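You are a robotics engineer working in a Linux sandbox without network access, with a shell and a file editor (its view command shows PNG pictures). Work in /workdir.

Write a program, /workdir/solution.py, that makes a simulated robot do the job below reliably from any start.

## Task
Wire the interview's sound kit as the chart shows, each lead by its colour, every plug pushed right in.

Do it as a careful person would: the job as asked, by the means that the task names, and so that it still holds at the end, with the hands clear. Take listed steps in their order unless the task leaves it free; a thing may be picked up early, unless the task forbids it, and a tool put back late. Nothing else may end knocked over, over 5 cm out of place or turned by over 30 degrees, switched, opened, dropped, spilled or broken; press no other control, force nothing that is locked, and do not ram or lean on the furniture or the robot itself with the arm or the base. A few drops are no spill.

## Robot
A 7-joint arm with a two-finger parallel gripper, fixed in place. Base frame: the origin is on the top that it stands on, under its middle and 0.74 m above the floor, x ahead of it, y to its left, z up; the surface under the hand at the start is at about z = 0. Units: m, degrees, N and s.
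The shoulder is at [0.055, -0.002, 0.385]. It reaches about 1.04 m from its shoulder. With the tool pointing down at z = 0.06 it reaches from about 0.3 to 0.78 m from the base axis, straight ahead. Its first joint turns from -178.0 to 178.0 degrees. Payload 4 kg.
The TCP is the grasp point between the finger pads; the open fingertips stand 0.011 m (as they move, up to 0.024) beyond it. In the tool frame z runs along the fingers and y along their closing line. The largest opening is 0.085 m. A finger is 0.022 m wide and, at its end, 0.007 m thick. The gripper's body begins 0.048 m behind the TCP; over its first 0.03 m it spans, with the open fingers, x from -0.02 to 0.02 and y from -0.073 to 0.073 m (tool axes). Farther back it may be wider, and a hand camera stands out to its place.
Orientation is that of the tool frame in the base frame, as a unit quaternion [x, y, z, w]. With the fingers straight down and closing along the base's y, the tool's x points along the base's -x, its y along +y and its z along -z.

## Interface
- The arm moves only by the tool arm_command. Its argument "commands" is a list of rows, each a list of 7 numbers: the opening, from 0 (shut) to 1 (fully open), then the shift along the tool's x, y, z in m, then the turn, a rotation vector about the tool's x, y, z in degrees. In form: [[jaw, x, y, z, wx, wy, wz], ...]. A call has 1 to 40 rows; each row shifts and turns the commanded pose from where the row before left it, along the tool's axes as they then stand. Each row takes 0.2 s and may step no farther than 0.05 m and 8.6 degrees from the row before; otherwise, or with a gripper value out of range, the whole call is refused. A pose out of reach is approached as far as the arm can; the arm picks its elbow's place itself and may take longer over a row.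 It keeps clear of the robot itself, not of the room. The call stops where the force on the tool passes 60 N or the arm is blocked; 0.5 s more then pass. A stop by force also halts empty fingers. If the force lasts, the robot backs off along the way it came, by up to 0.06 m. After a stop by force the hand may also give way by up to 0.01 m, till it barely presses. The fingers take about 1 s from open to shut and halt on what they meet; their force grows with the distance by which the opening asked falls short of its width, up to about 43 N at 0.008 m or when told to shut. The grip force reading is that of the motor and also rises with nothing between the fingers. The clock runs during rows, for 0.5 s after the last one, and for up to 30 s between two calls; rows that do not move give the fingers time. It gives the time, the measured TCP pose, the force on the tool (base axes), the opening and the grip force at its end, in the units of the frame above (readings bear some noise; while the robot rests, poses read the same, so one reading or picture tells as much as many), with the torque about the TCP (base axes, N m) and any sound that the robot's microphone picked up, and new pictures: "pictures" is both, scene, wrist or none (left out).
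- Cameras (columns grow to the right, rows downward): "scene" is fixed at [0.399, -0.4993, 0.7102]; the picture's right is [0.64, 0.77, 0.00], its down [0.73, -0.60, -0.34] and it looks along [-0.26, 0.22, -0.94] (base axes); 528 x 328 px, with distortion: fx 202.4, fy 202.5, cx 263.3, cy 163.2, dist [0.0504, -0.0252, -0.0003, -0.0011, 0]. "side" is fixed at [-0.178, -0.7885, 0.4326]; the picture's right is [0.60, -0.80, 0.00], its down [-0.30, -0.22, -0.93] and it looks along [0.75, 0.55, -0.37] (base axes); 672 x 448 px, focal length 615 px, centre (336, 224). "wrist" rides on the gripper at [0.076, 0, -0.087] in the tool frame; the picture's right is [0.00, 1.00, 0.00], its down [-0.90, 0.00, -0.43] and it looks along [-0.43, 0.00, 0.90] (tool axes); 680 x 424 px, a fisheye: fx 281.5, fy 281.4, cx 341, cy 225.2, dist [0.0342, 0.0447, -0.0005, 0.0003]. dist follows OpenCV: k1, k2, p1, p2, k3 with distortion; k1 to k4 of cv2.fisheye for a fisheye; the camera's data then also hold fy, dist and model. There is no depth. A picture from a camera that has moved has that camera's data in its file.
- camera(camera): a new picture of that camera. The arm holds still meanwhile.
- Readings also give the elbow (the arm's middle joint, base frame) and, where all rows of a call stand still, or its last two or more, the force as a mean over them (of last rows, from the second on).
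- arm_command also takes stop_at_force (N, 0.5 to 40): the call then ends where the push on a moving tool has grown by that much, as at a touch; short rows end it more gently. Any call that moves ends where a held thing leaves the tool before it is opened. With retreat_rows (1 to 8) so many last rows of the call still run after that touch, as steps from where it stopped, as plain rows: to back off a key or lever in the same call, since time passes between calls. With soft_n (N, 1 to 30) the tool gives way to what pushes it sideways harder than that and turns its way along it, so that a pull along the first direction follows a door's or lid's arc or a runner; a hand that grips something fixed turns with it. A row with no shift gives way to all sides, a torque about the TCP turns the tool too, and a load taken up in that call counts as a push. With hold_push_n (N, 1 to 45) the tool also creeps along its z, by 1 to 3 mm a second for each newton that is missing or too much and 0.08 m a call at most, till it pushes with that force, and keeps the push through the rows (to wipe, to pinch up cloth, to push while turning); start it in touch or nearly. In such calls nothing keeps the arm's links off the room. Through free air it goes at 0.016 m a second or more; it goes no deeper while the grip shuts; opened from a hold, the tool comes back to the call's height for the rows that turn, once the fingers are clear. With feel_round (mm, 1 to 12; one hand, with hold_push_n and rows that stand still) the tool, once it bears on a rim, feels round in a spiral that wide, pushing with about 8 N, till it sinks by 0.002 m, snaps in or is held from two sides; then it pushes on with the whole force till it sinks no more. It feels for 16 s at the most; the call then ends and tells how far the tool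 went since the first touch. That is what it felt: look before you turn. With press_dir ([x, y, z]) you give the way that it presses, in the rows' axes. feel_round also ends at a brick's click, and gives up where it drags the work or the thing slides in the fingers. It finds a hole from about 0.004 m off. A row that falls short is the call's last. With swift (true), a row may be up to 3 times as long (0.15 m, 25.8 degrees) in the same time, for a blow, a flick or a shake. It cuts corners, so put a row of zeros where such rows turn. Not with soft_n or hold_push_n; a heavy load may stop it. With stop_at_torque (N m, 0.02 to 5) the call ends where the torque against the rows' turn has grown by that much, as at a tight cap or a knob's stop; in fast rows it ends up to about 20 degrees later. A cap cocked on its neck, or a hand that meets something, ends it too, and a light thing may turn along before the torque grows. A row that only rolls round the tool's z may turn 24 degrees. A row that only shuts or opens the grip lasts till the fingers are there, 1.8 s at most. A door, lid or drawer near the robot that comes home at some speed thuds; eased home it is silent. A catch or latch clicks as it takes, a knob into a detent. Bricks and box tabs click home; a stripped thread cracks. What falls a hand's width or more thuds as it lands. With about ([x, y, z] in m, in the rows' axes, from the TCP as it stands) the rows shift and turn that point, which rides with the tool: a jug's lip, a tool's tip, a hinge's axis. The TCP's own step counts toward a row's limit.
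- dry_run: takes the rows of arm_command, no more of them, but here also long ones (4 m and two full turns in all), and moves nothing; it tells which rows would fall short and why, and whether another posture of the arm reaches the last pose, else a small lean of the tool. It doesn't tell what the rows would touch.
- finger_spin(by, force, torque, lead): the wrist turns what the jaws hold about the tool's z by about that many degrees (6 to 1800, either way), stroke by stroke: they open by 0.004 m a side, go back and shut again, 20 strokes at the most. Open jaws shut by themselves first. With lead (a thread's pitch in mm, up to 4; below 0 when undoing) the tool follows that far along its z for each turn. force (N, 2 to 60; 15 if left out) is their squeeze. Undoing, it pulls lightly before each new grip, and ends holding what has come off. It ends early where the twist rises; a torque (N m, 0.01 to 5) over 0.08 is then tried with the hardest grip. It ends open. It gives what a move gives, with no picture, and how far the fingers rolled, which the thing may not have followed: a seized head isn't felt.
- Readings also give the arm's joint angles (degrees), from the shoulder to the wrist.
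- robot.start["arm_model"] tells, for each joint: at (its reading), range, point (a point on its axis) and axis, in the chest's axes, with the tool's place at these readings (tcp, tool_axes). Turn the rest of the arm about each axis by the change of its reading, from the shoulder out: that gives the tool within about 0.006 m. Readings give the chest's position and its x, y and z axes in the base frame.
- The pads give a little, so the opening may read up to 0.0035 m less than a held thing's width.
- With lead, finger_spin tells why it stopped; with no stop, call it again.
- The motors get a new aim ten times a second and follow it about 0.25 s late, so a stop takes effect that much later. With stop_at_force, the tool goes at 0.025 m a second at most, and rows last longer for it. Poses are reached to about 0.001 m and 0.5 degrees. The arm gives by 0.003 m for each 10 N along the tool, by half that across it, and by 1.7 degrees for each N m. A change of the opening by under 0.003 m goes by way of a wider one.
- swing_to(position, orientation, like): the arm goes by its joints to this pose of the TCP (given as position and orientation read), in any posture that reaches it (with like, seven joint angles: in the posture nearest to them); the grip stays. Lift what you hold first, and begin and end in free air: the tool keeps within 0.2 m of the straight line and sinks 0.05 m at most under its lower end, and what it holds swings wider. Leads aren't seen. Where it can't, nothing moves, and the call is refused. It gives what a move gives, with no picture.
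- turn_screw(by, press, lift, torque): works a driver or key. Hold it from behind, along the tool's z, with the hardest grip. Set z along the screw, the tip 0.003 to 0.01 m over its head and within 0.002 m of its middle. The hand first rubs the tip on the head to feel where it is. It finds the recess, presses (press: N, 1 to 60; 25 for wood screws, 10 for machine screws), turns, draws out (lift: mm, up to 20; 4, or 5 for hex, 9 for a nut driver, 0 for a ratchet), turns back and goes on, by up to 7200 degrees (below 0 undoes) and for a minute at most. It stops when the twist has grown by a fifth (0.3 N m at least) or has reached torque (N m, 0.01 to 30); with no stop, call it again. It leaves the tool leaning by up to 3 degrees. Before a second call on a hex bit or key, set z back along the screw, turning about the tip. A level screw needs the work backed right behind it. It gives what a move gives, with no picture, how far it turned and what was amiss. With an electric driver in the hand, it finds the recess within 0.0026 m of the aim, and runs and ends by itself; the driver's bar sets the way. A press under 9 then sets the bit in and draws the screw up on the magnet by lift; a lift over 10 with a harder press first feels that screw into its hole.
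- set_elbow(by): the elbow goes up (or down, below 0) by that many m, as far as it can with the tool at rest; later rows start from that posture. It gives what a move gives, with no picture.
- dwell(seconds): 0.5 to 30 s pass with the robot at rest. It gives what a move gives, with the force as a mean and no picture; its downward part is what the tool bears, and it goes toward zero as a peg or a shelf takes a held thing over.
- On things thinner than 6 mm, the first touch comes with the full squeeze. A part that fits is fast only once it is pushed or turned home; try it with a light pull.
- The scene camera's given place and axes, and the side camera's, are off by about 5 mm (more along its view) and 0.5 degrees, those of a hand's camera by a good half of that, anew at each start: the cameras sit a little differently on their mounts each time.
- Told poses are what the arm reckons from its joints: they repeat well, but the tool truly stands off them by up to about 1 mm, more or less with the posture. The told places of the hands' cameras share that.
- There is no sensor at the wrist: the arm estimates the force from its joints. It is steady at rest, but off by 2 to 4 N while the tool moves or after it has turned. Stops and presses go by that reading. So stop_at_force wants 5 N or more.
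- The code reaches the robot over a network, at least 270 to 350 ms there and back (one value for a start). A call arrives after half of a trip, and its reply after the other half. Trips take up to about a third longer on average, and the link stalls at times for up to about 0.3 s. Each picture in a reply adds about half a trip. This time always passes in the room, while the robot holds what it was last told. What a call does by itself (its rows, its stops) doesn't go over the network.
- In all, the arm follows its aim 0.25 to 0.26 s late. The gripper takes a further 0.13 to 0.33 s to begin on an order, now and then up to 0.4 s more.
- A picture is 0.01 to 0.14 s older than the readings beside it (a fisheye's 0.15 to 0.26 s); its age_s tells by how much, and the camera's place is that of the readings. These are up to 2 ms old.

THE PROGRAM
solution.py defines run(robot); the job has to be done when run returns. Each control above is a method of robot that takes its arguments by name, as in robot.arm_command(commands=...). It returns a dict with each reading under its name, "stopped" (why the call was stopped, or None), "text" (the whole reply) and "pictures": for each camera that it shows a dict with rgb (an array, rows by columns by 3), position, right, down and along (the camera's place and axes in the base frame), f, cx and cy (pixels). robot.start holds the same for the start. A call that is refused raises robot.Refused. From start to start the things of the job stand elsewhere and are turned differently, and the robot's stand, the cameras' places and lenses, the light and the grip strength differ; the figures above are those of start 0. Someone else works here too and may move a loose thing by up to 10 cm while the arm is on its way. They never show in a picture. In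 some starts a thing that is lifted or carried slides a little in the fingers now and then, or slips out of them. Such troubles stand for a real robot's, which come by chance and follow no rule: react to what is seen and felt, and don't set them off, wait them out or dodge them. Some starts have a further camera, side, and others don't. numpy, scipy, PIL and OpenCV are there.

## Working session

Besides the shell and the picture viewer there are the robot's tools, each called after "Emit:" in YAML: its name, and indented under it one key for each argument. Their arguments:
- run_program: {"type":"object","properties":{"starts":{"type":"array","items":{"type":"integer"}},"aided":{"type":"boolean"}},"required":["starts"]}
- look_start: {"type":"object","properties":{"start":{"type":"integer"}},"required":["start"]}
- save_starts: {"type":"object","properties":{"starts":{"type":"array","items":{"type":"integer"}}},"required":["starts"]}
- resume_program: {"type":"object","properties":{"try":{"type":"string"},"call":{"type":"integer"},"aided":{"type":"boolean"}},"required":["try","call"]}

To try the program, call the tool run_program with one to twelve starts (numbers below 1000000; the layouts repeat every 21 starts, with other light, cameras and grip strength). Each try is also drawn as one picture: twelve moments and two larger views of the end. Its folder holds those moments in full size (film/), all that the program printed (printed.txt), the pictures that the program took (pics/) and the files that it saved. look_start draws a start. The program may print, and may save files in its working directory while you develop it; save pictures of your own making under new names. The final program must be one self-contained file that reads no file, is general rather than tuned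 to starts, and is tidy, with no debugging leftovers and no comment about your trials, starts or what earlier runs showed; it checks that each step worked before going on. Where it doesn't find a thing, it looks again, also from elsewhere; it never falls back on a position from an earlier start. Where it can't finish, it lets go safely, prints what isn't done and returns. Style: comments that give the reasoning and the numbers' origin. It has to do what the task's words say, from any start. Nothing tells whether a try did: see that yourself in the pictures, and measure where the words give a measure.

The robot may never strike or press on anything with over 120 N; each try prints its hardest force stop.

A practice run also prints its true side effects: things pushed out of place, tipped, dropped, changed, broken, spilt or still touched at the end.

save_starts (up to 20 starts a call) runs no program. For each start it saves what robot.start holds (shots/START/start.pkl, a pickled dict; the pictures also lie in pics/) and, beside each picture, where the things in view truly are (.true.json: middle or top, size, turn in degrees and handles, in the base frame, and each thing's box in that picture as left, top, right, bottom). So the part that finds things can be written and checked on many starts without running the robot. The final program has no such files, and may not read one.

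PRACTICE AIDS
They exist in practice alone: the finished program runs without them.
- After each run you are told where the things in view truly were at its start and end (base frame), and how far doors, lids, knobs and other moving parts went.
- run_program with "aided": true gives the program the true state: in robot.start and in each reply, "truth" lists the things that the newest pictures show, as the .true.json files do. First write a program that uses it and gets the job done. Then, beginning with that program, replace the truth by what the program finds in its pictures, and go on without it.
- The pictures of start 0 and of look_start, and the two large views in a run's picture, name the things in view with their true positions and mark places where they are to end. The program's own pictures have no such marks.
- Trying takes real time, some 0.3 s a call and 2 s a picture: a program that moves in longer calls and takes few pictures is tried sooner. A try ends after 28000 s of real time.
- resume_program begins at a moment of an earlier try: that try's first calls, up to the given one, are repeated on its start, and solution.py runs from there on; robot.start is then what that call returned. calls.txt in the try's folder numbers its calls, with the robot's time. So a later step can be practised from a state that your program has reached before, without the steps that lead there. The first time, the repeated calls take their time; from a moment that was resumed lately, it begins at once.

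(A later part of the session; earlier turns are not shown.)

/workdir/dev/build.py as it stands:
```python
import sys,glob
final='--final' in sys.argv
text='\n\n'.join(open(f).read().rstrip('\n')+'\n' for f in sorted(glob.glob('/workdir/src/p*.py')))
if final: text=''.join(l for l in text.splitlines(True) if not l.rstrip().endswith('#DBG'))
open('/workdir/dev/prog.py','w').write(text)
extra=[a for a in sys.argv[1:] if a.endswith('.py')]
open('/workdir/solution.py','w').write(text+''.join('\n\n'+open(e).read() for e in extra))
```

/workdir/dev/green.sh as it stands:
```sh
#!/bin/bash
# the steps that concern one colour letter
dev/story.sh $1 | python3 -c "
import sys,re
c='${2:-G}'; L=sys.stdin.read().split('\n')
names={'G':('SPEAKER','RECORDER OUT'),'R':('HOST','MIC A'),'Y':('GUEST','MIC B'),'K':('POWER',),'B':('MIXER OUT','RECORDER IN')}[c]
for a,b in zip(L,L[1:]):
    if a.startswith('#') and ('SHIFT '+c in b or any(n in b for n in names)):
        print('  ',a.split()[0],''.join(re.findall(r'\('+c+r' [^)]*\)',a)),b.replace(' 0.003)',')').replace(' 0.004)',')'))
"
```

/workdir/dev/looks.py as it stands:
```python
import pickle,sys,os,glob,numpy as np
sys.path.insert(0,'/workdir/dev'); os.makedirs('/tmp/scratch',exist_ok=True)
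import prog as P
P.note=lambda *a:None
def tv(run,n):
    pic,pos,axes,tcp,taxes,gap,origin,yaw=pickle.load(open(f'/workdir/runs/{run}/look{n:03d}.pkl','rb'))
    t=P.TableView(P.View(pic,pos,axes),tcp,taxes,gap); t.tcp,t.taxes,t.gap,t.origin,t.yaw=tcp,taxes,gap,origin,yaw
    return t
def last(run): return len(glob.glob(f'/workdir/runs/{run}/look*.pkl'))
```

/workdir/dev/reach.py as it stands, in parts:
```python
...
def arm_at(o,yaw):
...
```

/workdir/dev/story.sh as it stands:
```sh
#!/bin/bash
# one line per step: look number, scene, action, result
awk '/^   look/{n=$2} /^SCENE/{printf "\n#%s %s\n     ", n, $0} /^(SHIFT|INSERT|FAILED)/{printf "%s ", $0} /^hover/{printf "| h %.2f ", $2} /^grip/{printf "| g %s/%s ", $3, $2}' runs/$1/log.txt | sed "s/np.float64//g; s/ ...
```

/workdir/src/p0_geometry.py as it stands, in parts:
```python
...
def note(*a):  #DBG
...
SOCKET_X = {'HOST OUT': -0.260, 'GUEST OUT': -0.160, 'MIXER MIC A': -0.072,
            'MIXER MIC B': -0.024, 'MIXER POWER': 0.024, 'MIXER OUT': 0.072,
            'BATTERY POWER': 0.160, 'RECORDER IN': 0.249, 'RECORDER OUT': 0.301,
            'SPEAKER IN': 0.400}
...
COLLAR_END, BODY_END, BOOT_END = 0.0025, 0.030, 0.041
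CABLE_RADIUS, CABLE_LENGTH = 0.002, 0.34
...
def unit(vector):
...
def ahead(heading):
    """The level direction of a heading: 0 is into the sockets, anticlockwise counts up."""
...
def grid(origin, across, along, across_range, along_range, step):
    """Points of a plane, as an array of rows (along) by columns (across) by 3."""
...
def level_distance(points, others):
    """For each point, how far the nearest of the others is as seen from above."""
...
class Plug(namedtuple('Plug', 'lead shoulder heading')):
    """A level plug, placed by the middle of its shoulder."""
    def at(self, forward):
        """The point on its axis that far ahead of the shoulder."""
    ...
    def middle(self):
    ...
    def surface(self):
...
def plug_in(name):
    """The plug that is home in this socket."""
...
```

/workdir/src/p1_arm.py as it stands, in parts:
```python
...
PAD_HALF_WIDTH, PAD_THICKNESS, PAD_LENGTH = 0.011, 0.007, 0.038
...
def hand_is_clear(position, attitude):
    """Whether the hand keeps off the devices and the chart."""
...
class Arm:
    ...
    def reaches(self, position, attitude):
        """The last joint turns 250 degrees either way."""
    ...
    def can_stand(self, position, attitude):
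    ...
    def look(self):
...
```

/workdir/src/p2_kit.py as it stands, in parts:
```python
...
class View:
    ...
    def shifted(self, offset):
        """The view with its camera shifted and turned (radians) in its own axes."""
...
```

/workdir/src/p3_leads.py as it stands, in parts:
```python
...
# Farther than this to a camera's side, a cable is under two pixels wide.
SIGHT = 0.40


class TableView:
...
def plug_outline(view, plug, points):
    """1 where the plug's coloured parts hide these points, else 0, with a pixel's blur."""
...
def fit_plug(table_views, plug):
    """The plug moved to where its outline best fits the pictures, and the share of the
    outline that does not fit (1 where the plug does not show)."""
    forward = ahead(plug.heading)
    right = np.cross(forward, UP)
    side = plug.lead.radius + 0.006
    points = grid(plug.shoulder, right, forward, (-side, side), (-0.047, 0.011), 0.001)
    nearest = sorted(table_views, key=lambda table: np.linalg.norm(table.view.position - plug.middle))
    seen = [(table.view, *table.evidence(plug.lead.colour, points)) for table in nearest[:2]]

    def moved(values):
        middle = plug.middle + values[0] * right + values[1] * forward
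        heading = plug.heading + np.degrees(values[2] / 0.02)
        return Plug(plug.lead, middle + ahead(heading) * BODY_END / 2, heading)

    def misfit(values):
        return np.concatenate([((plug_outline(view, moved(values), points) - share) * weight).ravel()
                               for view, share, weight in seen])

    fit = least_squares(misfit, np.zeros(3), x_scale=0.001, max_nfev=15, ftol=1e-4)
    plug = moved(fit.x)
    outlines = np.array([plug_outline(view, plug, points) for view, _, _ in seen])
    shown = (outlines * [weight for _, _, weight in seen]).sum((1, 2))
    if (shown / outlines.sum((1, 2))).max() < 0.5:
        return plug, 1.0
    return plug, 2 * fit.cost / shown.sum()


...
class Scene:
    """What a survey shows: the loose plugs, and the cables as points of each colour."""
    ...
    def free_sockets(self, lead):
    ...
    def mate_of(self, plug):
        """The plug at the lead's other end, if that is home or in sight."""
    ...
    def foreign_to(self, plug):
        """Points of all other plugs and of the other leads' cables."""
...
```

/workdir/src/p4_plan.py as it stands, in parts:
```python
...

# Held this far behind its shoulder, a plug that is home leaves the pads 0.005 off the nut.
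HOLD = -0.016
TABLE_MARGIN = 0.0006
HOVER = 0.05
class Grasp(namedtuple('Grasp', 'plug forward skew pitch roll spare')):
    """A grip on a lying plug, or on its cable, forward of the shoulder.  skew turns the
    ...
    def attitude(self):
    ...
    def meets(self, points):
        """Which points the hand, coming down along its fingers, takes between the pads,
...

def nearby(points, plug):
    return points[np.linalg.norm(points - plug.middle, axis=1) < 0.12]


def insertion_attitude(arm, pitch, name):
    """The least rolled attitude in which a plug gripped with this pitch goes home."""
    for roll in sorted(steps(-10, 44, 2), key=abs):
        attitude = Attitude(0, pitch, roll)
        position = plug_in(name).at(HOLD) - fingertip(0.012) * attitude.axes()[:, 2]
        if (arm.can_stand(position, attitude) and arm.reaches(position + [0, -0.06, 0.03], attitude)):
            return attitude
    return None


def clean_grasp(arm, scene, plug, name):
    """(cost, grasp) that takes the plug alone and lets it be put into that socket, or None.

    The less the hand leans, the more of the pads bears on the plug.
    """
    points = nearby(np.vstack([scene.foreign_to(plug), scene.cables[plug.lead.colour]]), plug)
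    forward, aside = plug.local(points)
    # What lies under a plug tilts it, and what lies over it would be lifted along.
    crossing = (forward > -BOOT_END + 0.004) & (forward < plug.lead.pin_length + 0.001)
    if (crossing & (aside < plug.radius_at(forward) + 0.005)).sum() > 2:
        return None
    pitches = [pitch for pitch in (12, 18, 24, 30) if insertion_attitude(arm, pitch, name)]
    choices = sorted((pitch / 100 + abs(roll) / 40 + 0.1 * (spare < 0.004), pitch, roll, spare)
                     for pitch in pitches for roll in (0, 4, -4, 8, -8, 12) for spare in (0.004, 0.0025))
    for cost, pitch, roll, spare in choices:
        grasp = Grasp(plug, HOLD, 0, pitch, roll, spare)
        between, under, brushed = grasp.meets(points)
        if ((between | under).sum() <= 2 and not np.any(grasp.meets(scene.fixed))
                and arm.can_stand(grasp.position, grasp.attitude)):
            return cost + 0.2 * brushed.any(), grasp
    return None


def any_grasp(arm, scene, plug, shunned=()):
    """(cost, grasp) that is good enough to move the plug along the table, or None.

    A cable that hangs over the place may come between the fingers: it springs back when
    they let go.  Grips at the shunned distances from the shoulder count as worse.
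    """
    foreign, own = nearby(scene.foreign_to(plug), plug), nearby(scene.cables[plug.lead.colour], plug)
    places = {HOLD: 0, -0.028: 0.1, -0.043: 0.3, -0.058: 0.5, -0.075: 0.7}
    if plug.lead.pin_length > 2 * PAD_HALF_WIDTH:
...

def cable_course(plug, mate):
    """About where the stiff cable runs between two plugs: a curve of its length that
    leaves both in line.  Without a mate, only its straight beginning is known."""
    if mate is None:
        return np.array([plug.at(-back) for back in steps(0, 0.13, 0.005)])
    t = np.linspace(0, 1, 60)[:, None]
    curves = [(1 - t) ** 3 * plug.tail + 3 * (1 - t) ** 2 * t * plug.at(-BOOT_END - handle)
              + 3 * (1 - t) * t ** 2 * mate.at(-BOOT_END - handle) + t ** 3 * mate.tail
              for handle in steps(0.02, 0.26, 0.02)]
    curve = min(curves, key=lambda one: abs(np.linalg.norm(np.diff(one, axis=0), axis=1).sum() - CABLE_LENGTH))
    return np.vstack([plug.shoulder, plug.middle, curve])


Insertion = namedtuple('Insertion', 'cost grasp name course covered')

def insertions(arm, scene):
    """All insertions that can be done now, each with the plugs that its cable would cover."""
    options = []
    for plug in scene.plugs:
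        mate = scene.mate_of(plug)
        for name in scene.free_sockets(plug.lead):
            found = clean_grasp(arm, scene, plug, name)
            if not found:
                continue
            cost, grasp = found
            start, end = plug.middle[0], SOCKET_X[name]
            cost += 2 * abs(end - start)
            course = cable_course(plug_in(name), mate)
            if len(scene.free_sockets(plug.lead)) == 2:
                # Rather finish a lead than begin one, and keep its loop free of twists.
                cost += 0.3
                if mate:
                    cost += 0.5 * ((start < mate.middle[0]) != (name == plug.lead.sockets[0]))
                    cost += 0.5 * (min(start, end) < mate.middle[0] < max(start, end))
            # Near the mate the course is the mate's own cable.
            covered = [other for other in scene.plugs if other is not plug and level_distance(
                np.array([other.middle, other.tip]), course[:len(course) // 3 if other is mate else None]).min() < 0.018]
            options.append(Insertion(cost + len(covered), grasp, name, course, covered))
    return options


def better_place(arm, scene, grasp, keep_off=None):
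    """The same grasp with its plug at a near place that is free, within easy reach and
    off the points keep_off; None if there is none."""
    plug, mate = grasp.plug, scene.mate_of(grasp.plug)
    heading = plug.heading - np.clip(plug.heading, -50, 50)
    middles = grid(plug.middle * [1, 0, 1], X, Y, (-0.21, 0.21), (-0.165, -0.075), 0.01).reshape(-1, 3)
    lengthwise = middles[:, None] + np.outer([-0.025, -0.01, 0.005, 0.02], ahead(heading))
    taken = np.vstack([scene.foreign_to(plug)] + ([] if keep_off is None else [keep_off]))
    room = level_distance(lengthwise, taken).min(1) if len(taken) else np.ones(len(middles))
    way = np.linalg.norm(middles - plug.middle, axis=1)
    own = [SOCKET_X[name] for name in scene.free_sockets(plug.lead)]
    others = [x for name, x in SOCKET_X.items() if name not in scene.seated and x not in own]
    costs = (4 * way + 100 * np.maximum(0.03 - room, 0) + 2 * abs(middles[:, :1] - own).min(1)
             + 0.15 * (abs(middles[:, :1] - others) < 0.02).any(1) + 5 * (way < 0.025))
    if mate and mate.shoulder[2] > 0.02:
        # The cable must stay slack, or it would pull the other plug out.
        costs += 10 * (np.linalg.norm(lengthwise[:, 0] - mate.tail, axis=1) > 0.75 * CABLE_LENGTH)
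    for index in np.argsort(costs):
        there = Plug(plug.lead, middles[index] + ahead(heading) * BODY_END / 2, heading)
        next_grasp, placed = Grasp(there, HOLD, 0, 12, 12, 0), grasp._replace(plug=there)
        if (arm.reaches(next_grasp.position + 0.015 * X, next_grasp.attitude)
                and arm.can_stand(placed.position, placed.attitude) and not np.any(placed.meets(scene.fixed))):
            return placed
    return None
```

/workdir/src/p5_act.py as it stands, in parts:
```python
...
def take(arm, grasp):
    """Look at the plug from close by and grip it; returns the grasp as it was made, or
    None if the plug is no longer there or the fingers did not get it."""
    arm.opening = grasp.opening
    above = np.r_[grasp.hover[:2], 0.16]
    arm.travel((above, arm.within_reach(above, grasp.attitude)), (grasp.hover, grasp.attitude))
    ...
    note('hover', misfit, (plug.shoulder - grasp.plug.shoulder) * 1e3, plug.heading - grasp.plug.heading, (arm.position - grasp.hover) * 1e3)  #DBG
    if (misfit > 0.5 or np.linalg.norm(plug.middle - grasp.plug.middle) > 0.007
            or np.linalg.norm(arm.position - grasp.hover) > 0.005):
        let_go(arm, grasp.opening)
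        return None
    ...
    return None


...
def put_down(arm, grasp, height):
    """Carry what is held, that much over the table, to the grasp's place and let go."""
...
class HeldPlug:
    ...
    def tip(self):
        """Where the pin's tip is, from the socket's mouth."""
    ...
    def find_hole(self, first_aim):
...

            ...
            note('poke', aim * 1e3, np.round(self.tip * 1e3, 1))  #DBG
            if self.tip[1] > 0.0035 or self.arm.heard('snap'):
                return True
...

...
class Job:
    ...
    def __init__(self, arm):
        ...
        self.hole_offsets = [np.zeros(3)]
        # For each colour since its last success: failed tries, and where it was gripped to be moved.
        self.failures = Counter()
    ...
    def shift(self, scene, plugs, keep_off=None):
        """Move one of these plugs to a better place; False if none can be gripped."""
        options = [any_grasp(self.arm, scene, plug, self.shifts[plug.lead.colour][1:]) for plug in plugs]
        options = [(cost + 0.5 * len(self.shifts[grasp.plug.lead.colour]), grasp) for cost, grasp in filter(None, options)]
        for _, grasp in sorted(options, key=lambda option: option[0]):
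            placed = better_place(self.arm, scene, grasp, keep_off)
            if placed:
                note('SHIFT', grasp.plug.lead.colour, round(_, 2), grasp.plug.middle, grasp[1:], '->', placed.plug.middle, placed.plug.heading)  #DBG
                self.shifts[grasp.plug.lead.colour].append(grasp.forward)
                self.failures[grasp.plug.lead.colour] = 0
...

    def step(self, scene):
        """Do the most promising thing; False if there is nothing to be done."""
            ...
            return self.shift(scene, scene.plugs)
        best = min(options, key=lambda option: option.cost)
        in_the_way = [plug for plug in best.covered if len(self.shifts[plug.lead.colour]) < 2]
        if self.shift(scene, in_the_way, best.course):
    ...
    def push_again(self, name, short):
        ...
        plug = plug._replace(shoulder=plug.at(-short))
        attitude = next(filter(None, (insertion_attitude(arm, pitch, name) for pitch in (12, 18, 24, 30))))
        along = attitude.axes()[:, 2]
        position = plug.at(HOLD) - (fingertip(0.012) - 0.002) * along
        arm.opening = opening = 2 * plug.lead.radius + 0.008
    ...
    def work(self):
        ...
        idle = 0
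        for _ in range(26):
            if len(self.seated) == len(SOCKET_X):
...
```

```bash
cd /workdir && cp -r src /tmp/scratch/src_008 && python3 - <<'E'
p='src/p4_plan.py'; s=open(p).read()
s=s.replace('''# Held this far behind its shoulder, a plug that is home leaves the pads 0.005 off the nut.
HOLD = -0.016
''','''# For each pitch of the hand, the best first, where it holds a plug to push it in.  Held
# 0.016 behind its shoulder, a plug that is home leaves the pads 0.005 off the nut.  The
# upright grips reach farther, and hold farther back to keep the linkage off the device.
HOLDS = {12: -0.016, 18: -0.016, 6: -0.021, 24: -0.016, 0: -0.021, 30: -0.016}
''')
s=s.replace("plug_in(name).at(HOLD) - fingertip","plug_in(name).at(HOLDS[pitch]) - fingertip")
s=s.replace('''    pitches = [pitch for pitch in (12, 18, 24, 30) if insertion_attitude(arm, pitch, name)]
    choices = sorted((pitch / 100 + abs(roll) / 40''','''    pitches = [pitch for pitch in HOLDS if insertion_attitude(arm, pitch, name)]
    choices = sorted((abs(pitch - 12) / 100 + abs(roll) / 40''')
s=s.replace("Grasp(plug, HOLD, 0, pitch, roll, spare)","Grasp(plug, HOLDS[pitch], 0, pitch, roll, spare)")
old=s[s.index("def any_grasp("):s.index("def cable_course(")]
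new='''def any_grasp(arm, scene, plug, tried=()):
    """(cost, grasp) that is good enough to move the plug along the table, or None.

    A cable that hangs over the place may come between the fingers: it springs back when
    they let go.  Grips like those already tried count as worse.
    """
    foreign, own = nearby(scene.foreign_to(plug), plug), nearby(scene.cables[plug.lead.colour], plug)
    places = {-0.016: 0, -0.028: 0.1, -0.043: 0.3, -0.058: 0.5, -0.075: 0.7}
    if plug.lead.pin_length > 2 * PAD_HALF_WIDTH:
        places[0.016] = 0.3
    choices = []
    for forward, skew, pitch, roll, spare in itertools.product(
            places, (0, 35, -35, -np.copysign(180, plug.heading)), (8, 0, 20, 32, 44, -12, -24, -36),
            (0, 8, -8, 12, 18), (0.006, 0.003)):
        # Rolled, the lower finger lands first, and the upper one barely gets below the
        # middle of a plug at 18 degrees, or of anything thinner at 8.
        thick = -BODY_END < forward < 0
        if thick or abs(roll) <= 8:
            cost = (places[forward] + abs(pitch - 8) / 100 + min(abs(skew), 40) / 100 + 0.05 * (spare < 0.006)
                    + abs(roll) / 40 + 0.5 * (abs(roll) > 12 * thick)
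                    + sum(0.25 + 0.5 * (one[2:5] == (skew, pitch, roll)) for one in tried if one.forward == forward))
            choices.append((cost, Grasp(plug, forward, skew, pitch, roll, spare)))
    best = None
    for cost, grasp in sorted(choices, key=lambda choice: choice[0]):
        if best and cost > best[0]:
            break
        if not arm.reaches(grasp.position, grasp.attitude) or np.any(grasp.meets(scene.fixed)):
            continue
        between, under, _ = grasp.meets(foreign)
        own_between, own_under, _ = grasp.meets(own)
        if grasp.forward < -BOOT_END - 0.005 and not own_between.any():
            continue
        low = foreign[:, 2] < 0.012
        cost += (min(((between | under) & low).sum() + own_under.sum(), 20) / 10
                 + min((under & ~low).sum(), 20) / 50 + 0.2 * between.any())
        if (not best or cost < best[0]) and hand_is_clear(grasp.position, grasp.attitude):
            best = (cost, grasp)
    return best


'''
s=s.replace(old,new)
old=s[s.index("def better_place("):]
new='''def better_place(arm, scene, grasp, least_way, keep_off=None):
    """The same grasp with its plug at least that far off, at a near place that is free,
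    within easy reach and off the points keep_off; None if there is none."""
    plug, mate = grasp.plug, scene.mate_of(grasp.plug)
    straight = plug.heading - np.clip(plug.heading, -50, 50)
    middles = grid(plug.middle * [1, 0, 1], X, Y, (-0.21, 0.21), (-0.175, -0.075), 0.01).reshape(-1, 3)
    middles, headings = np.tile(middles, (3, 1)), np.repeat(straight + np.array([0, -20, -40]), len(middles))
    forward = np.array([ahead(heading) for heading in headings])
    lengthwise = middles[:, None] + forward[:, None] * np.array([[-0.025], [-0.01], [0.005], [0.02]])
    taken = np.vstack([scene.foreign_to(plug)] + [cable_course(mate, None)] * bool(mate)
                      + [keep_off] * (keep_off is not None))
    room = level_distance(lengthwise, taken).min(1) if len(taken) else np.ones(len(middles))
    way = np.linalg.norm(middles - plug.middle, axis=1)
    own = [SOCKET_X[name] for name in scene.free_sockets(plug.lead)]
    others = [x for name, x in SOCKET_X.items() if name not in scene.seated and x not in own]
    costs = (4 * way + 100 * np.maximum(0.03 - room, 0) + 2 * abs(middles[:, :1] - own).min(1)
             + 0.15 * (abs(middles[:, :1] - others) < 0.02).any(1) + 5 * (way < least_way)
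             + abs(headings - straight) / 150)
    if mate:
        # Taken across its mate, the plug would twist the lead into a loop that springs back.
        across = ahead(mate.heading - 90)
        costs += 4 * ((middles - mate.middle) @ across * ((plug.middle - mate.middle) @ across) < 0)
        if mate.shoulder[2] > 0.02:
            # The cable must stay slack, or it would pull the other plug out.
            costs += 10 * (np.linalg.norm(lengthwise[:, 0] - mate.tail, axis=1) > 0.75 * CABLE_LENGTH)
    for index in np.argsort(costs):
        if costs[index] > (8 if keep_off is None else 2):
            break
        there = Plug(plug.lead, middles[index] + forward[index] * BODY_END / 2, headings[index])
        next_grasp, placed = Grasp(there, HOLDS[12], 0, 12, 12, 0), grasp._replace(plug=there)
        if (arm.reaches(next_grasp.position + 0.015 * X, next_grasp.attitude)
                and arm.can_stand(placed.position, placed.attitude) and not np.any(placed.meets(scene.fixed))):
            return placed
    return None
'''
s=s.replace(old,new)
open(p,'w').write(s)

p='src/p5_act.py'; s=open(p).read()
s=s.replace("self.tip[1] > 0.0035","self.tip[1] > 0.003")
s=s.replace('''    if (misfit > 0.5 or np.linalg.norm(plug.middle - grasp.plug.middle) > 0.007
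''','''    if misfit == HIDDEN and grasp.forward < -BODY_END:
        # The fingers hide a plug that is gripped from the side by its cable.
        plug, misfit = grasp.plug, 0
    if (misfit > 0.5 or np.linalg.norm(plug.middle - grasp.plug.middle) > 0.007
''')
s=s.replace('''        options = [any_grasp(self.arm, scene, plug, self.shifts[plug.lead.colour][1:]) for plug in plugs]
''','''        options = [any_grasp(self.arm, scene, plug, self.shifts[plug.lead.colour]) for plug in plugs]
''')
s=s.replace('''            placed = better_place(self.arm, scene, grasp, keep_off)
''','''            # A plug that has sprung back is taken farther the next time.
            tried = self.shifts[grasp.plug.lead.colour]
            placed = better_place(self.arm, scene, grasp, 0.03 + 0.015 * (len(tried) % 4), keep_off)
''')
s=s.replace("self.shifts[grasp.plug.lead.colour].append(grasp.forward)","tried.append(grasp)")
s=s.replace("failed tries, and where it was gripped to be moved.","failed tries, and the grasps by which it was moved.")
s=s.replace('''        attitude = next(filter(None, (insertion_attitude(arm, pitch, name) for pitch in (12, 18, 24, 30))))
''','''        attitude = next(filter(None, (insertion_attitude(arm, pitch, name) for pitch in HOLDS)))
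''').replace("plug.at(HOLD) - (fingertip","plug.at(HOLDS[attitude.pitch]) - (fingertip")
open(p,'w').write(s)

p='src/p3_leads.py'; s=open(p).read()
s=s.replace('''SIGHT = 0.40
''','''SIGHT = 0.40
HIDDEN = np.inf
''')
s=s.replace("outline that does not fit (1 where the plug does not show).","outline that does not fit (HIDDEN where most of that place cannot be seen).")
s=s.replace('''    plug = moved(fit.x)
    outlines = np.array([plug_outline(view, plug, points) for view, _, _ in seen])
    shown = (outlines * [weight for _, _, weight in seen]).sum((1, 2))
    if (shown / outlines.sum((1, 2))).max() < 0.5:
        return plug, 1.0
    return plug, 2 * fit.cost / shown.sum()
''','''    fitted = moved(fit.x)
    if shown(fitted).max() < 0.5 * area:
        return plug, 1.0
    return fitted, 2 * fit.cost / shown(fitted).sum()
''')
s=s.replace('''    fit = least_squares(misfit, np.zeros(3), x_scale=0.001, max_nfev=15, ftol=1e-4)
''','''    def shown(one):
        return np.array([(plug_outline(view, one, points) * weight).sum() for view, _, weight in seen])

    area = plug_outline(seen[0][0], plug, points).sum()
    if shown(plug).max() < 0.5 * area:
        return plug, HIDDEN
    fit = least_squares(misfit, np.zeros(3), x_scale=0.001, max_nfev=15, ftol=1e-4)
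''')
open(p,'w').write(s)
E
python3 dev/build.py && cat > dev/t3.py <<'E'
"""what would be planned at these surveys: t3.py run look[,look..]"""
from reach import *
import time,re
P.note=lambda *a:None
def scene_at(run,n):
    seated=set(); name=None
    for l in open(f'/workdir/runs/{run}/log.txt'):
        if l.startswith('   look') and int(l.split()[1])==n: break
        if l.startswith('INSERT'): name=re.match(r'INSERT ([A-Z ]+) \[',l).group(1); seated.add(name)
        if l.startswith('FAILED'): seated.discard(name)
    T=[tv(run,i) for i in range(n-4,n+1)]; arm=arm_at(T[0].origin[:2],T[0].yaw)
    return arm,Scene(T,seated),T
if __name__=='__main__':
  np.set_printoptions(precision=3,suppress=True)
  for n in map(int,sys.argv[2].split(',')):
    t=time.time(); arm,sc,T=scene_at(sys.argv[1],n); t1=time.time()
    print(n,[(p.lead.colour,*np.round(p.middle[:2]*1e3).astype(int).tolist(),round(p.heading)) for p in sc.plugs])
    for o in sorted(insertions(arm,sc),key=lambda o:o.cost)[:4]: print('    ins',round(o.cost,2),o.name,round(o.grasp.plug.middle[0]*1e3),o.grasp[1:],len(o.covered))
    for p in sc.plugs[-2:]:
        g=any_grasp(arm,sc,p)
        if g:
            b=better_place(arm,sc,g[1],.03); print('    shift',round(g[0],2),round(p.middle[0]*1e3),g[1][1:],b and (b.plug.middle,round(b.plug.heading)))
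    print('    time',round(t1-t,1),round(time.time()-t1,1))
E
cd dev && python3 t3.py 008_start7 83,89,101,107 | sed 's/np.float64//g' && python3 t3.py 008_start30 65,79,93,105,125 | sed 's/np.float64//g' && python3 t3.py 008_start11 82,96,108 | sed 's/np.float64//g'
```

```text
83 [('green', 345, -41, 10)]
    shift 1.25 345 (-0.043, 0, -12, 8, 0.003) (array([ 0.335, -0.075,  0.006]), -20)
    time 2.8 0.3
89 [('green', 339, -61, -11)]
    shift 0.75 339 (-0.028, 35, -12, 0, 0.006) (array([ 0.309, -0.145,  0.006]), -20)
    time 2.5 0.2
101 [('green', 323, -48, 2)]
    shift 0.81 323 (-0.016, -35, 44, 0, 0.006) (array([ 0.343, -0.075,  0.006]), -20)
    time 2.4 0.1
107 [('green', 331, -32, -1)]
    shift 1.25 331 (-0.075, 35, -12, 0, 0.006) (array([ 0.331, -0.075,  0.006]), -20)
    time 2.2 0.4
65 [('black', 60, -61, -13), ('blue', 172, -99, -38), ('green', 251, -78, 16), ('green', 309, -62, 15)]
    ins 0.8 SPEAKER IN 309 (-0.021, 0, 0, 8, 0.004) 0
    ins 1.14 RECORDER OUT 309 (-0.021, 0, 0, 8, 0.004) 0
    ins 1.52 RECORDER OUT 251 (-0.021, 0, 0, 0, 0.004) 1
    ins 1.72 SPEAKER IN 251 (-0.021, 0, 0, 0, 0.004) 0
    shift 0.08 251 (-0.016, 0, 0, 0, 0.006) (array([ 0.221, -0.075,  0.006]), 0)
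    shift 0.28 309 (-0.016, 0, 0, 8, 0.006) (array([ 0.309, -0.095,  0.006]), -20)
    time 4.5 0.3
79 [('black', 60, -60, -13), ('blue', 172, -99, -38), ('green', 285, -126, 92)]
    ins 1.15 RECORDER IN 172 (-0.016, 0, 12, 0, 0.004) 1
    shift 0.0 172 (-0.016, 0, 8, 0, 0.006) (array([ 0.202, -0.095,  0.006]), 0)
    shift 0.2 285 (-0.016, 0, -12, 0, 0.006) (array([ 0.275, -0.095,  0.006]), 2)
    time 4.5 0.2
93 [('black', 61, -58, -13), ('green', 179, -78, 59)]
    shift 0.35 61 (-0.043, 0, 8, 0, 0.003) (array([ 0.121, -0.075,  0.006]), 0)
    shift 0.37 179 (-0.043, 0, 8, 0, 0.003) (array([ 0.229, -0.115,  0.006]), -11)
    time 3.1 0.1
105 [('black', 61, -58, -13), ('green', 215, -119, 43)]
    ins 0.29 RECORDER OUT 215 (-0.021, 0, 0, 0, 0.004) 0
    shift 0.29 61 (-0.028, 0, 8, 0, 0.003) (array([ 0.121, -0.075,  0.006]), 0)
    shift 0.08 215 (-0.016, 0, 0, 0, 0.006) (array([ 0.245, -0.115,  0.006]), 0)
    time 3.2 0.1
125 [('green', 238, -119, 49)]
    ins 0.25 RECORDER OUT 238 (-0.021, 0, 0, 0, 0.004) 0
    shift 0.08 238 (-0.016, 0, 0, 0, 0.006) (array([ 0.228, -0.155,  0.006]), 0)
    time 2.1 0.1
82 [('green', 374, -35, 34), ('green', 323, -66, 33)]
    shift 0.5 323 (-0.043, 0, -12, 0, 0.006) (array([ 0.293, -0.075,  0.006]), 0)
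    time 2.7 0.8
96 [('green', 372, -33, 1)]
    shift 1.75 372 (-0.058, 35, -12, 8, 0.006) (array([ 0.342, -0.075,  0.006]), -20)
    time 2.5 0.4
108 [('green', 386, -38, -11)]
    shift 0.76 386 (-0.016, -35, 44, 0, 0.003) (array([ 0.366, -0.085,  0.006]), -40)
    time 2.1 0.2
```

```bash
cd /workdir && python3 - <<'E'
p='src/p4_plan.py'; s=open(p).read()
s=s.replace('''    straight = plug.heading - np.clip(plug.heading, -50, 50)
''','''    # The shutting pads turn the plug parallel to themselves.
    skew = 180 * round(grasp.skew / 180)
    straight = plug.heading + grasp.skew - skew
    straight -= np.clip(straight, -50, 50)
''')
old=s[s.index("        next_grasp, placed = "):]
new='''        placed = grasp._replace(plug=there, skew=skew)
        # Let go, the plug may spring some of the way back.
        sprung = there._replace(shoulder=there.shoulder + 0.015 * unit(plug.middle - there.middle))
        later = [Grasp(one, HOLDS[12], 0, 12, 8, 0.004) for one in (there, sprung)]
        if all(arm.can_stand(one.position, one.attitude) and not np.any(one.meets(scene.fixed))
               for one in later + [placed]):
            return placed
    return None
'''
s=s.replace(old,new)
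open(p,'w').write(s)
E
python3 dev/build.py; cd dev && (python3 t3.py 008_start7 83,89,101,107 &&  python3 t3.py 008_start11 82,96,108 && python3 t3.py 008_start4 75,95 ) | sed 's/np.float64//g' | grep -v time
```

```text
83 [('green', 345, -41, 10)]
    shift 1.25 345 (-0.043, 0, -12, 8, 0.003) (array([ 0.325, -0.085,  0.006]), -20)
89 [('green', 339, -61, -11)]
    shift 0.75 339 (-0.028, 35, -12, 0, 0.006) (array([ 0.269, -0.115,  0.006]), 0)
101 [('green', 323, -48, 2)]
    shift 0.81 323 (-0.016, -35, 44, 0, 0.006) (array([ 0.323, -0.095,  0.006]), -40)
107 [('green', 331, -32, -1)]
    shift 1.25 331 (-0.075, 35, -12, 0, 0.006) (array([ 0.271, -0.115,  0.006]), 0)
82 [('green', 374, -35, 34), ('green', 323, -66, 33)]
    shift 0.5 323 (-0.043, 0, -12, 0, 0.006) (array([ 0.293, -0.075,  0.006]), 0)
96 [('green', 372, -33, 1)]
    shift 1.75 372 (-0.058, 35, -12, 8, 0.006) (array([ 0.322, -0.085,  0.006]), -20)
108 [('green', 386, -38, -11)]
    shift 0.76 386 (-0.016, -35, 44, 0, 0.003) (array([ 0.326, -0.095,  0.006]), -40)
75 [('green', 378, -62, -22), ('green', 433, -83, -21)]
    shift 0.59 378 (-0.016, -35, 32, 0, 0.006) (array([ 0.358, -0.085,  0.006]), -47)
    shift 0.89 433 (-0.016, -35, 32, 12, 0.006) (array([ 0.323, -0.085,  0.006]), -26)
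95 [('green', 433, -81, -36)]
    shift 0.69 433 (-0.028, -35, 32, 0, 0.006) (array([ 0.353, -0.085,  0.006]), -61)
```

```bash
cd /workdir && python3 - <<'E'
p='src/p4_plan.py'; s=open(p).read()
old=s[s.index("def any_grasp("):s.index("def cable_course(")]
new='''def moving_grasps(arm, scene, plug, tried):
    """The best few (cost, grasp) that are good enough to move the plug along the table.

    A cable that hangs over the place may come between the fingers: it springs back when
    they let go.  Grips like those already tried count as worse.
    """
    foreign, own = nearby(scene.foreign_to(plug), plug), nearby(scene.cables[plug.lead.colour], plug)
    low = foreign[:, 2] < 0.012
    places = {-0.016: 0, -0.028: 0.1, -0.043: 0.3, -0.058: 0.5, -0.075: 0.7}
    if plug.lead.pin_length > 2 * PAD_HALF_WIDTH:
        places[0.016] = 0.3
    best = {}
    for forward, skew, pitch, roll, spare in itertools.product(
            places, (0, 35, -35, -np.copysign(180, plug.heading)), (8, 0, 20, 32, 44, -12, -24, -36),
            (0, 8, -8, 12, 18), (0.006, 0.003)):
        grasp, kind = Grasp(plug, forward, skew, pitch, roll, spare), (skew, pitch < 0)
        # Rolled, the lower finger lands first, and the upper one barely gets below the
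        # middle of a plug at 18 degrees, or of anything thinner at 8.
        thick = -BODY_END < forward < 0
        cost = (places[forward] + abs(pitch - 8) / 100 + min(abs(skew), 40) / 100 + 0.05 * (spare < 0.006)
                + abs(roll) / 40 + 0.5 * (abs(roll) > 12 * thick)
                + sum(0.25 + 0.5 * (one[2:5] == grasp[2:5]) for one in tried if one.forward == forward))
        if ((abs(roll) > 8 and not thick) or (kind in best and cost > best[kind][0])
                or not arm.reaches(grasp.position, grasp.attitude) or np.any(grasp.meets(scene.fixed))):
            continue
        between, under, _ = grasp.meets(foreign)
        own_between, own_under, _ = grasp.meets(own)
        if forward < -BOOT_END - 0.005 and not own_between.any():
            continue
        cost += (min(((between | under) & low).sum() + own_under.sum(), 20) / 10
                 + min((under & ~low).sum(), 20) / 50 + 0.2 * between.any())
        if (kind not in best or cost < best[kind][0]) and hand_is_clear(grasp.position, grasp.attitude):
            best[kind] = (cost, grasp)
    return sorted(best.values(), key=cost_of)[:4]


'''
s=s.replace(old,new)
s=s.replace('''def nearby(points, plug):''','''def cost_of(option):
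    return option[0]


def nearby(points, plug):''')
s=s.replace('''    """The same grasp with its plug at least that far off, at a near place that is free,
    within easy reach and off the points keep_off; None if there is none."""''','''    """(cost, the same grasp with its plug at least that far off) for a near place that is
    free, within easy reach and off the points keep_off; None if there is none."""''')
s=s.replace('''        sprung = there._replace(shoulder=there.shoulder + 0.015 * unit(plug.middle - there.middle))
''','''        sprung = Plug(plug.lead, there.shoulder + 0.015 * unit(plug.middle - there.middle),
                      there.heading + np.clip(plug.heading - there.heading, -15, 15))
''')
s=s.replace("            return placed\n","            return costs[index], placed\n")
s+='''

Shift = namedtuple('Shift', 'cost grasp placed')


def shifts(arm, scene, plug, tried, keep_off):
    """Ways to move the plug to a better place.  If it has sprung back from earlier tries,
    it is taken farther."""
    options = []
    for cost, grasp in moving_grasps(arm, scene, plug, tried):
        place = better_place(arm, scene, grasp, 0.03 + 0.015 * (len(tried) % 4), keep_off)
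        if place:
            options.append(Shift(cost + place[0] / 2 + 0.5 * len(tried), grasp, place[1]))
    return options
'''
open(p,'w').write(s)
p='src/p5_act.py'; s=open(p).read()
old=s[s.index("        options = [any_grasp("):s.index("    def step(self")]
new='''        options = [option for plug in plugs
                   for option in shifts(self.arm, scene, plug, self.shifted[plug.lead.colour], keep_off)]
        if not options:
            return False
        _, grasp, placed = min(options, key=cost_of)
        note('SHIFT', grasp.plug.lead.colour, round(_, 2), grasp.plug.middle, grasp[1:], '->', placed.plug.middle, placed.plug.heading)  #DBG
        self.shifted[grasp.plug.lead.colour].append(grasp)
        self.failures[grasp.plug.lead.colour] = 0
        if take(self.arm, grasp):
            put_down(self.arm, placed, 0.016)
        return True

'''
s=s.replace(old,new).replace("self.shifts","self.shifted").replace("key=lambda option: option.cost","key=cost_of")
open(p,'w').write(s)
p='dev/t3.py'; s=open(p).read()
old=s[s.index("        g=any_grasp"):s.index("    print('    time'")]
s=s.replace(old,'''        for c,g,b in sorted(shifts(arm,sc,p,[],None),key=cost_of)[:2]: print('    shift',round(c,2),round(p.middle[0]*1e3),g[1:],b.plug.middle,round(b.plug.heading))
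''')
open(p,'w').write(s)
E
python3 dev/build.py; cd dev && (python3 t3.py 008_start7 83,89,101,107 &&  python3 t3.py 008_start11 82,96,108 && python3 t3.py 008_start4 75,95 ) | sed 's/np.float64//g'
```

```text
83 [('green', 345, -41, 10)]
    shift 2.34 345 (-0.028, 0, 8, 18, 0.006) [ 0.345 -0.085  0.006] -40
    shift 2.91 345 (-0.043, 0, -12, 8, 0.003) [ 0.305 -0.075  0.006] -40
    time 2.7 1.0
89 [('green', 339, -61, -11)]
    shift 1.48 339 (-0.028, 0, 8, 12, 0.006) [ 0.339 -0.095  0.006] -40
    shift 1.51 339 (-0.028, 35, 0, 12, 0.006) [ 0.339 -0.095  0.006] -40
    time 2.4 0.9
101 [('green', 323, -48, 2)]
    shift 1.79 323 (-0.058, 0, 0, 8, 0.006) [ 0.343 -0.095  0.006] -40
    shift 1.8 323 (-0.016, -35, 44, 0, 0.006) [ 0.333 -0.085  0.006] -40
    time 2.2 1.0
107 [('green', 331, -32, -1)]
    shift 1.9 331 (-0.058, 0, 0, 8, 0.006) [ 0.341 -0.095  0.006] -40
    shift 2.3 331 (-0.058, (180.0), 0, -8, 0.006) [ 0.341 -0.095  0.006] -40
    time 2.3 1.1
82 [('green', 374, -35, 34), ('green', 323, -66, 33)]
    shift 0.67 323 (-0.043, 0, -12, 0, 0.006) [ 0.283 -0.075  0.006] -20
    shift 0.69 323 (-0.016, -35, 8, 8, 0.006) [ 0.293 -0.075  0.006] -20
    time 2.2 1.1
96 [('green', 372, -33, 1)]
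    shift 3.15 372 (-0.058, 35, -12, 8, 0.006) [ 0.302 -0.145  0.006] -40
    time 2.5 0.6
108 [('green', 386, -38, -11)]
    shift 2.15 386 (-0.016, -35, 44, 0, 0.003) [ 0.326 -0.085  0.006] -40
    time 2.4 0.5
75 [('green', 378, -62, -22), ('green', 433, -83, -21)]
    shift 0.84 378 (-0.016, -35, 32, 0, 0.006) [ 0.338 -0.075  0.006] -47
    shift 1.1 378 (-0.016, 0, 8, 18, 0.006) [ 0.308 -0.075  0.006] 0
    shift 3.2 433 (-0.016, -35, 32, 12, 0.006) [ 0.323 -0.075  0.006] -26
    time 2.7 1.2
95 [('green', 433, -81, -36)]
    shift 1.17 433 (-0.028, -35, 32, 0, 0.006) [ 0.323 -0.155  0.006] -61
    time 2.4 0.4
```

```bash
cd /workdir && python3 - <<'E'
p='src/p4_plan.py'; s=open(p).read()
s=s.replace("-0.058: 0.5, -0.075: 0.7}","-0.058: 0.5, -0.075: 0.7, -0.095: 0.9}")
s=s.replace('''            options.append(Insertion(cost + len(covered), grasp, name, course, covered))
    return options
''','''            options.append(Insertion(cost + len(covered), grasp, name, course, covered))
    # A plug that is home can also be in the hand's way to one that lies beside it.
    return [option._replace(cost=option.cost + 0.7 * any(
        other.grasp.plug is not option.grasp.plug and np.any(other.grasp.meets(plug_in(option.name).surface()))
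        for other in options)) for option in options]
''')
open(p,'w').write(s)
p='src/p5_act.py'; s=open(p).read()
s=s.replace("range(26)","range(30)")
open(p,'w').write(s)
E
python3 dev/build.py; cd dev && (python3 t3.py 008_start7 53,83 &&  python3 t3.py 008_start11 88,96 ) | sed 's/np.float64//g'; cd ..
```

```text
53 [('black', 86, -54, -4), ('blue', 158, -84, 26), ('green', 342, -46, 12), ('green', 284, -58, 12)]
    ins 0.65 RECORDER OUT 284 (-0.021, 0, 0, 0, 0.004) 0
    ins 1.15 BATTERY POWER 86 (-0.016, 0, 12, 0, 0.004) 1
    ins 1.85 SPEAKER IN 284 (-0.021, 0, 0, 0, 0.004) 0
    ins 1.87 MIXER OUT 158 (-0.016, 0, 12, 0, 0.004) 1
    shift 0.79 342 (-0.016, -35, 8, 8, 0.006) [ 0.352 -0.075  0.006] -40
    shift 2.29 342 (-0.028, 0, 8, 18, 0.006) [ 0.352 -0.075  0.006] -40
    shift 0.31 284 (-0.016, 0, 0, 0, 0.006) [ 0.214 -0.075  0.006] 0
    shift 0.53 284 (-0.028, 0, -12, 0, 0.006) [ 0.214 -0.075  0.006] 0
    time 4.7 1.4
83 [('green', 345, -41, 10)]
    shift 2.34 345 (-0.028, 0, 8, 18, 0.006) [ 0.345 -0.085  0.006] -40
    shift 2.91 345 (-0.043, 0, -12, 8, 0.003) [ 0.305 -0.075  0.006] -40
    time 2.4 0.9
88 [('green', 372, -35, 11), ('green', 291, -75, 13)]
    ins 0.74 RECORDER OUT 291 (-0.021, 0, 0, 4, 0.004) 0
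    ins 1.94 SPEAKER IN 291 (-0.021, 0, 0, 4, 0.004) 0
    shift 1.68 372 (-0.016, -35, 20, 12, 0.006) [ 0.332 -0.075  0.006] -40
    shift 0.23 291 (-0.016, 0, 0, 0, 0.006) [ 0.281 -0.105  0.006] -20
    shift 0.37 291 (-0.016, 0, -12, 0, 0.006) [ 0.271 -0.105  0.006] -20
    time 2.0 1.1
96 [('green', 372, -33, 1)]
    shift 3.15 372 (-0.058, 35, -12, 8, 0.006) [ 0.302 -0.145  0.006] -40
    time 2.5 0.6
```

```bash
cd /workdir && python3 - <<'E'
p='src/p4_plan.py'; s=open(p).read()
old=s[s.index("Insertion = namedtuple"):s.index("def better_place(")]
new='''Insertion = namedtuple('Insertion', 'cost grasp name course hindered')


def insertions(arm, scene):
    """All insertions that can be done now, each with the plugs that it would make hard to grip."""
    found = [(clean_grasp(arm, scene, plug, name), name)
             for plug in scene.plugs for name in scene.free_sockets(plug.lead)]
    found = [(*choice, name) for choice, name in found if choice]
    awkward = [plug for plug in scene.plugs if all(grasp.plug is not plug for _, grasp, _ in found)]
    options = []
    for cost, grasp, name in found:
        plug, home = grasp.plug, plug_in(name)
        mate = scene.mate_of(plug)
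        start, end = plug.middle[0], SOCKET_X[name]
        cost += 2 * abs(end - start)
        if len(scene.free_sockets(plug.lead)) == 2:
            # Rather finish a lead than begin one, and keep its loop free of twists.
            cost += 0.3
            if mate:
                cost += 0.5 * ((start < mate.middle[0]) != (name == plug.lead.sockets[0]))
                cost += 0.5 * (min(start, end) < mate.middle[0] < max(start, end))
        # Once home, the plug is in the hand's way to those that lie close to it, and its
        # cable hangs over others.  Near the mate that is the mate's own cable.
        cost += 0.7 * any(other.plug is not plug and np.any(other.meets(home.surface())) for _, other, _ in found)
        course = cable_course(home, mate)
        hindered = [other for other in scene.plugs if other is not plug and (
            level_distance(np.array([other.middle, other.tip]),
                           course[:len(course) // 3 if other is mate else None]).min() < 0.018
            or any(other is one for one in awkward) and np.linalg.norm(other.middle - home.middle) < 0.085)]
        options.append(Insertion(cost + len(hindered), grasp, name, course, hindered))
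    return options


'''
s=s.replace(old,new)
open(p,'w').write(s)
p='src/p5_act.py'; s=open(p).read()
s=s.replace("best.covered","best.hindered")
open(p,'w').write(s)
E
sed -i 's/o.covered/o.hindered/' dev/t3.py; python3 dev/build.py; cd dev && (python3 t3.py 008_start7 53 &&  python3 t3.py 008_start11 88 ) | sed 's/np.float64//g'
```

```text
53 [('black', 86, -54, -4), ('blue', 158, -84, 26), ('green', 342, -46, 12), ('green', 284, -58, 12)]
    ins 1.15 BATTERY POWER 86 (-0.016, 0, 12, 0, 0.004) 1
    ins 1.65 RECORDER OUT 284 (-0.021, 0, 0, 0, 0.004) 1
    ins 1.87 MIXER OUT 158 (-0.016, 0, 12, 0, 0.004) 1
    ins 2.85 SPEAKER IN 284 (-0.021, 0, 0, 0, 0.004) 1
    shift 0.79 342 (-0.016, -35, 8, 8, 0.006) [ 0.352 -0.075  0.006] -40
    shift 2.29 342 (-0.028, 0, 8, 18, 0.006) [ 0.352 -0.075  0.006] -40
    shift 0.31 284 (-0.016, 0, 0, 0, 0.006) [ 0.214 -0.075  0.006] 0
    shift 0.53 284 (-0.028, 0, -12, 0, 0.006) [ 0.214 -0.075  0.006] 0
    time 4.4 1.4
88 [('green', 372, -35, 11), ('green', 291, -75, 13)]
    ins 1.74 RECORDER OUT 291 (-0.021, 0, 0, 4, 0.004) 1
    ins 2.94 SPEAKER IN 291 (-0.021, 0, 0, 4, 0.004) 1
    shift 1.68 372 (-0.016, -35, 20, 12, 0.006) [ 0.332 -0.075  0.006] -40
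    shift 0.23 291 (-0.016, 0, 0, 0, 0.006) [ 0.281 -0.105  0.006] -20
    shift 0.37 291 (-0.016, 0, -12, 0, 0.006) [ 0.271 -0.105  0.006] -20
    time 2.3 1.1
```

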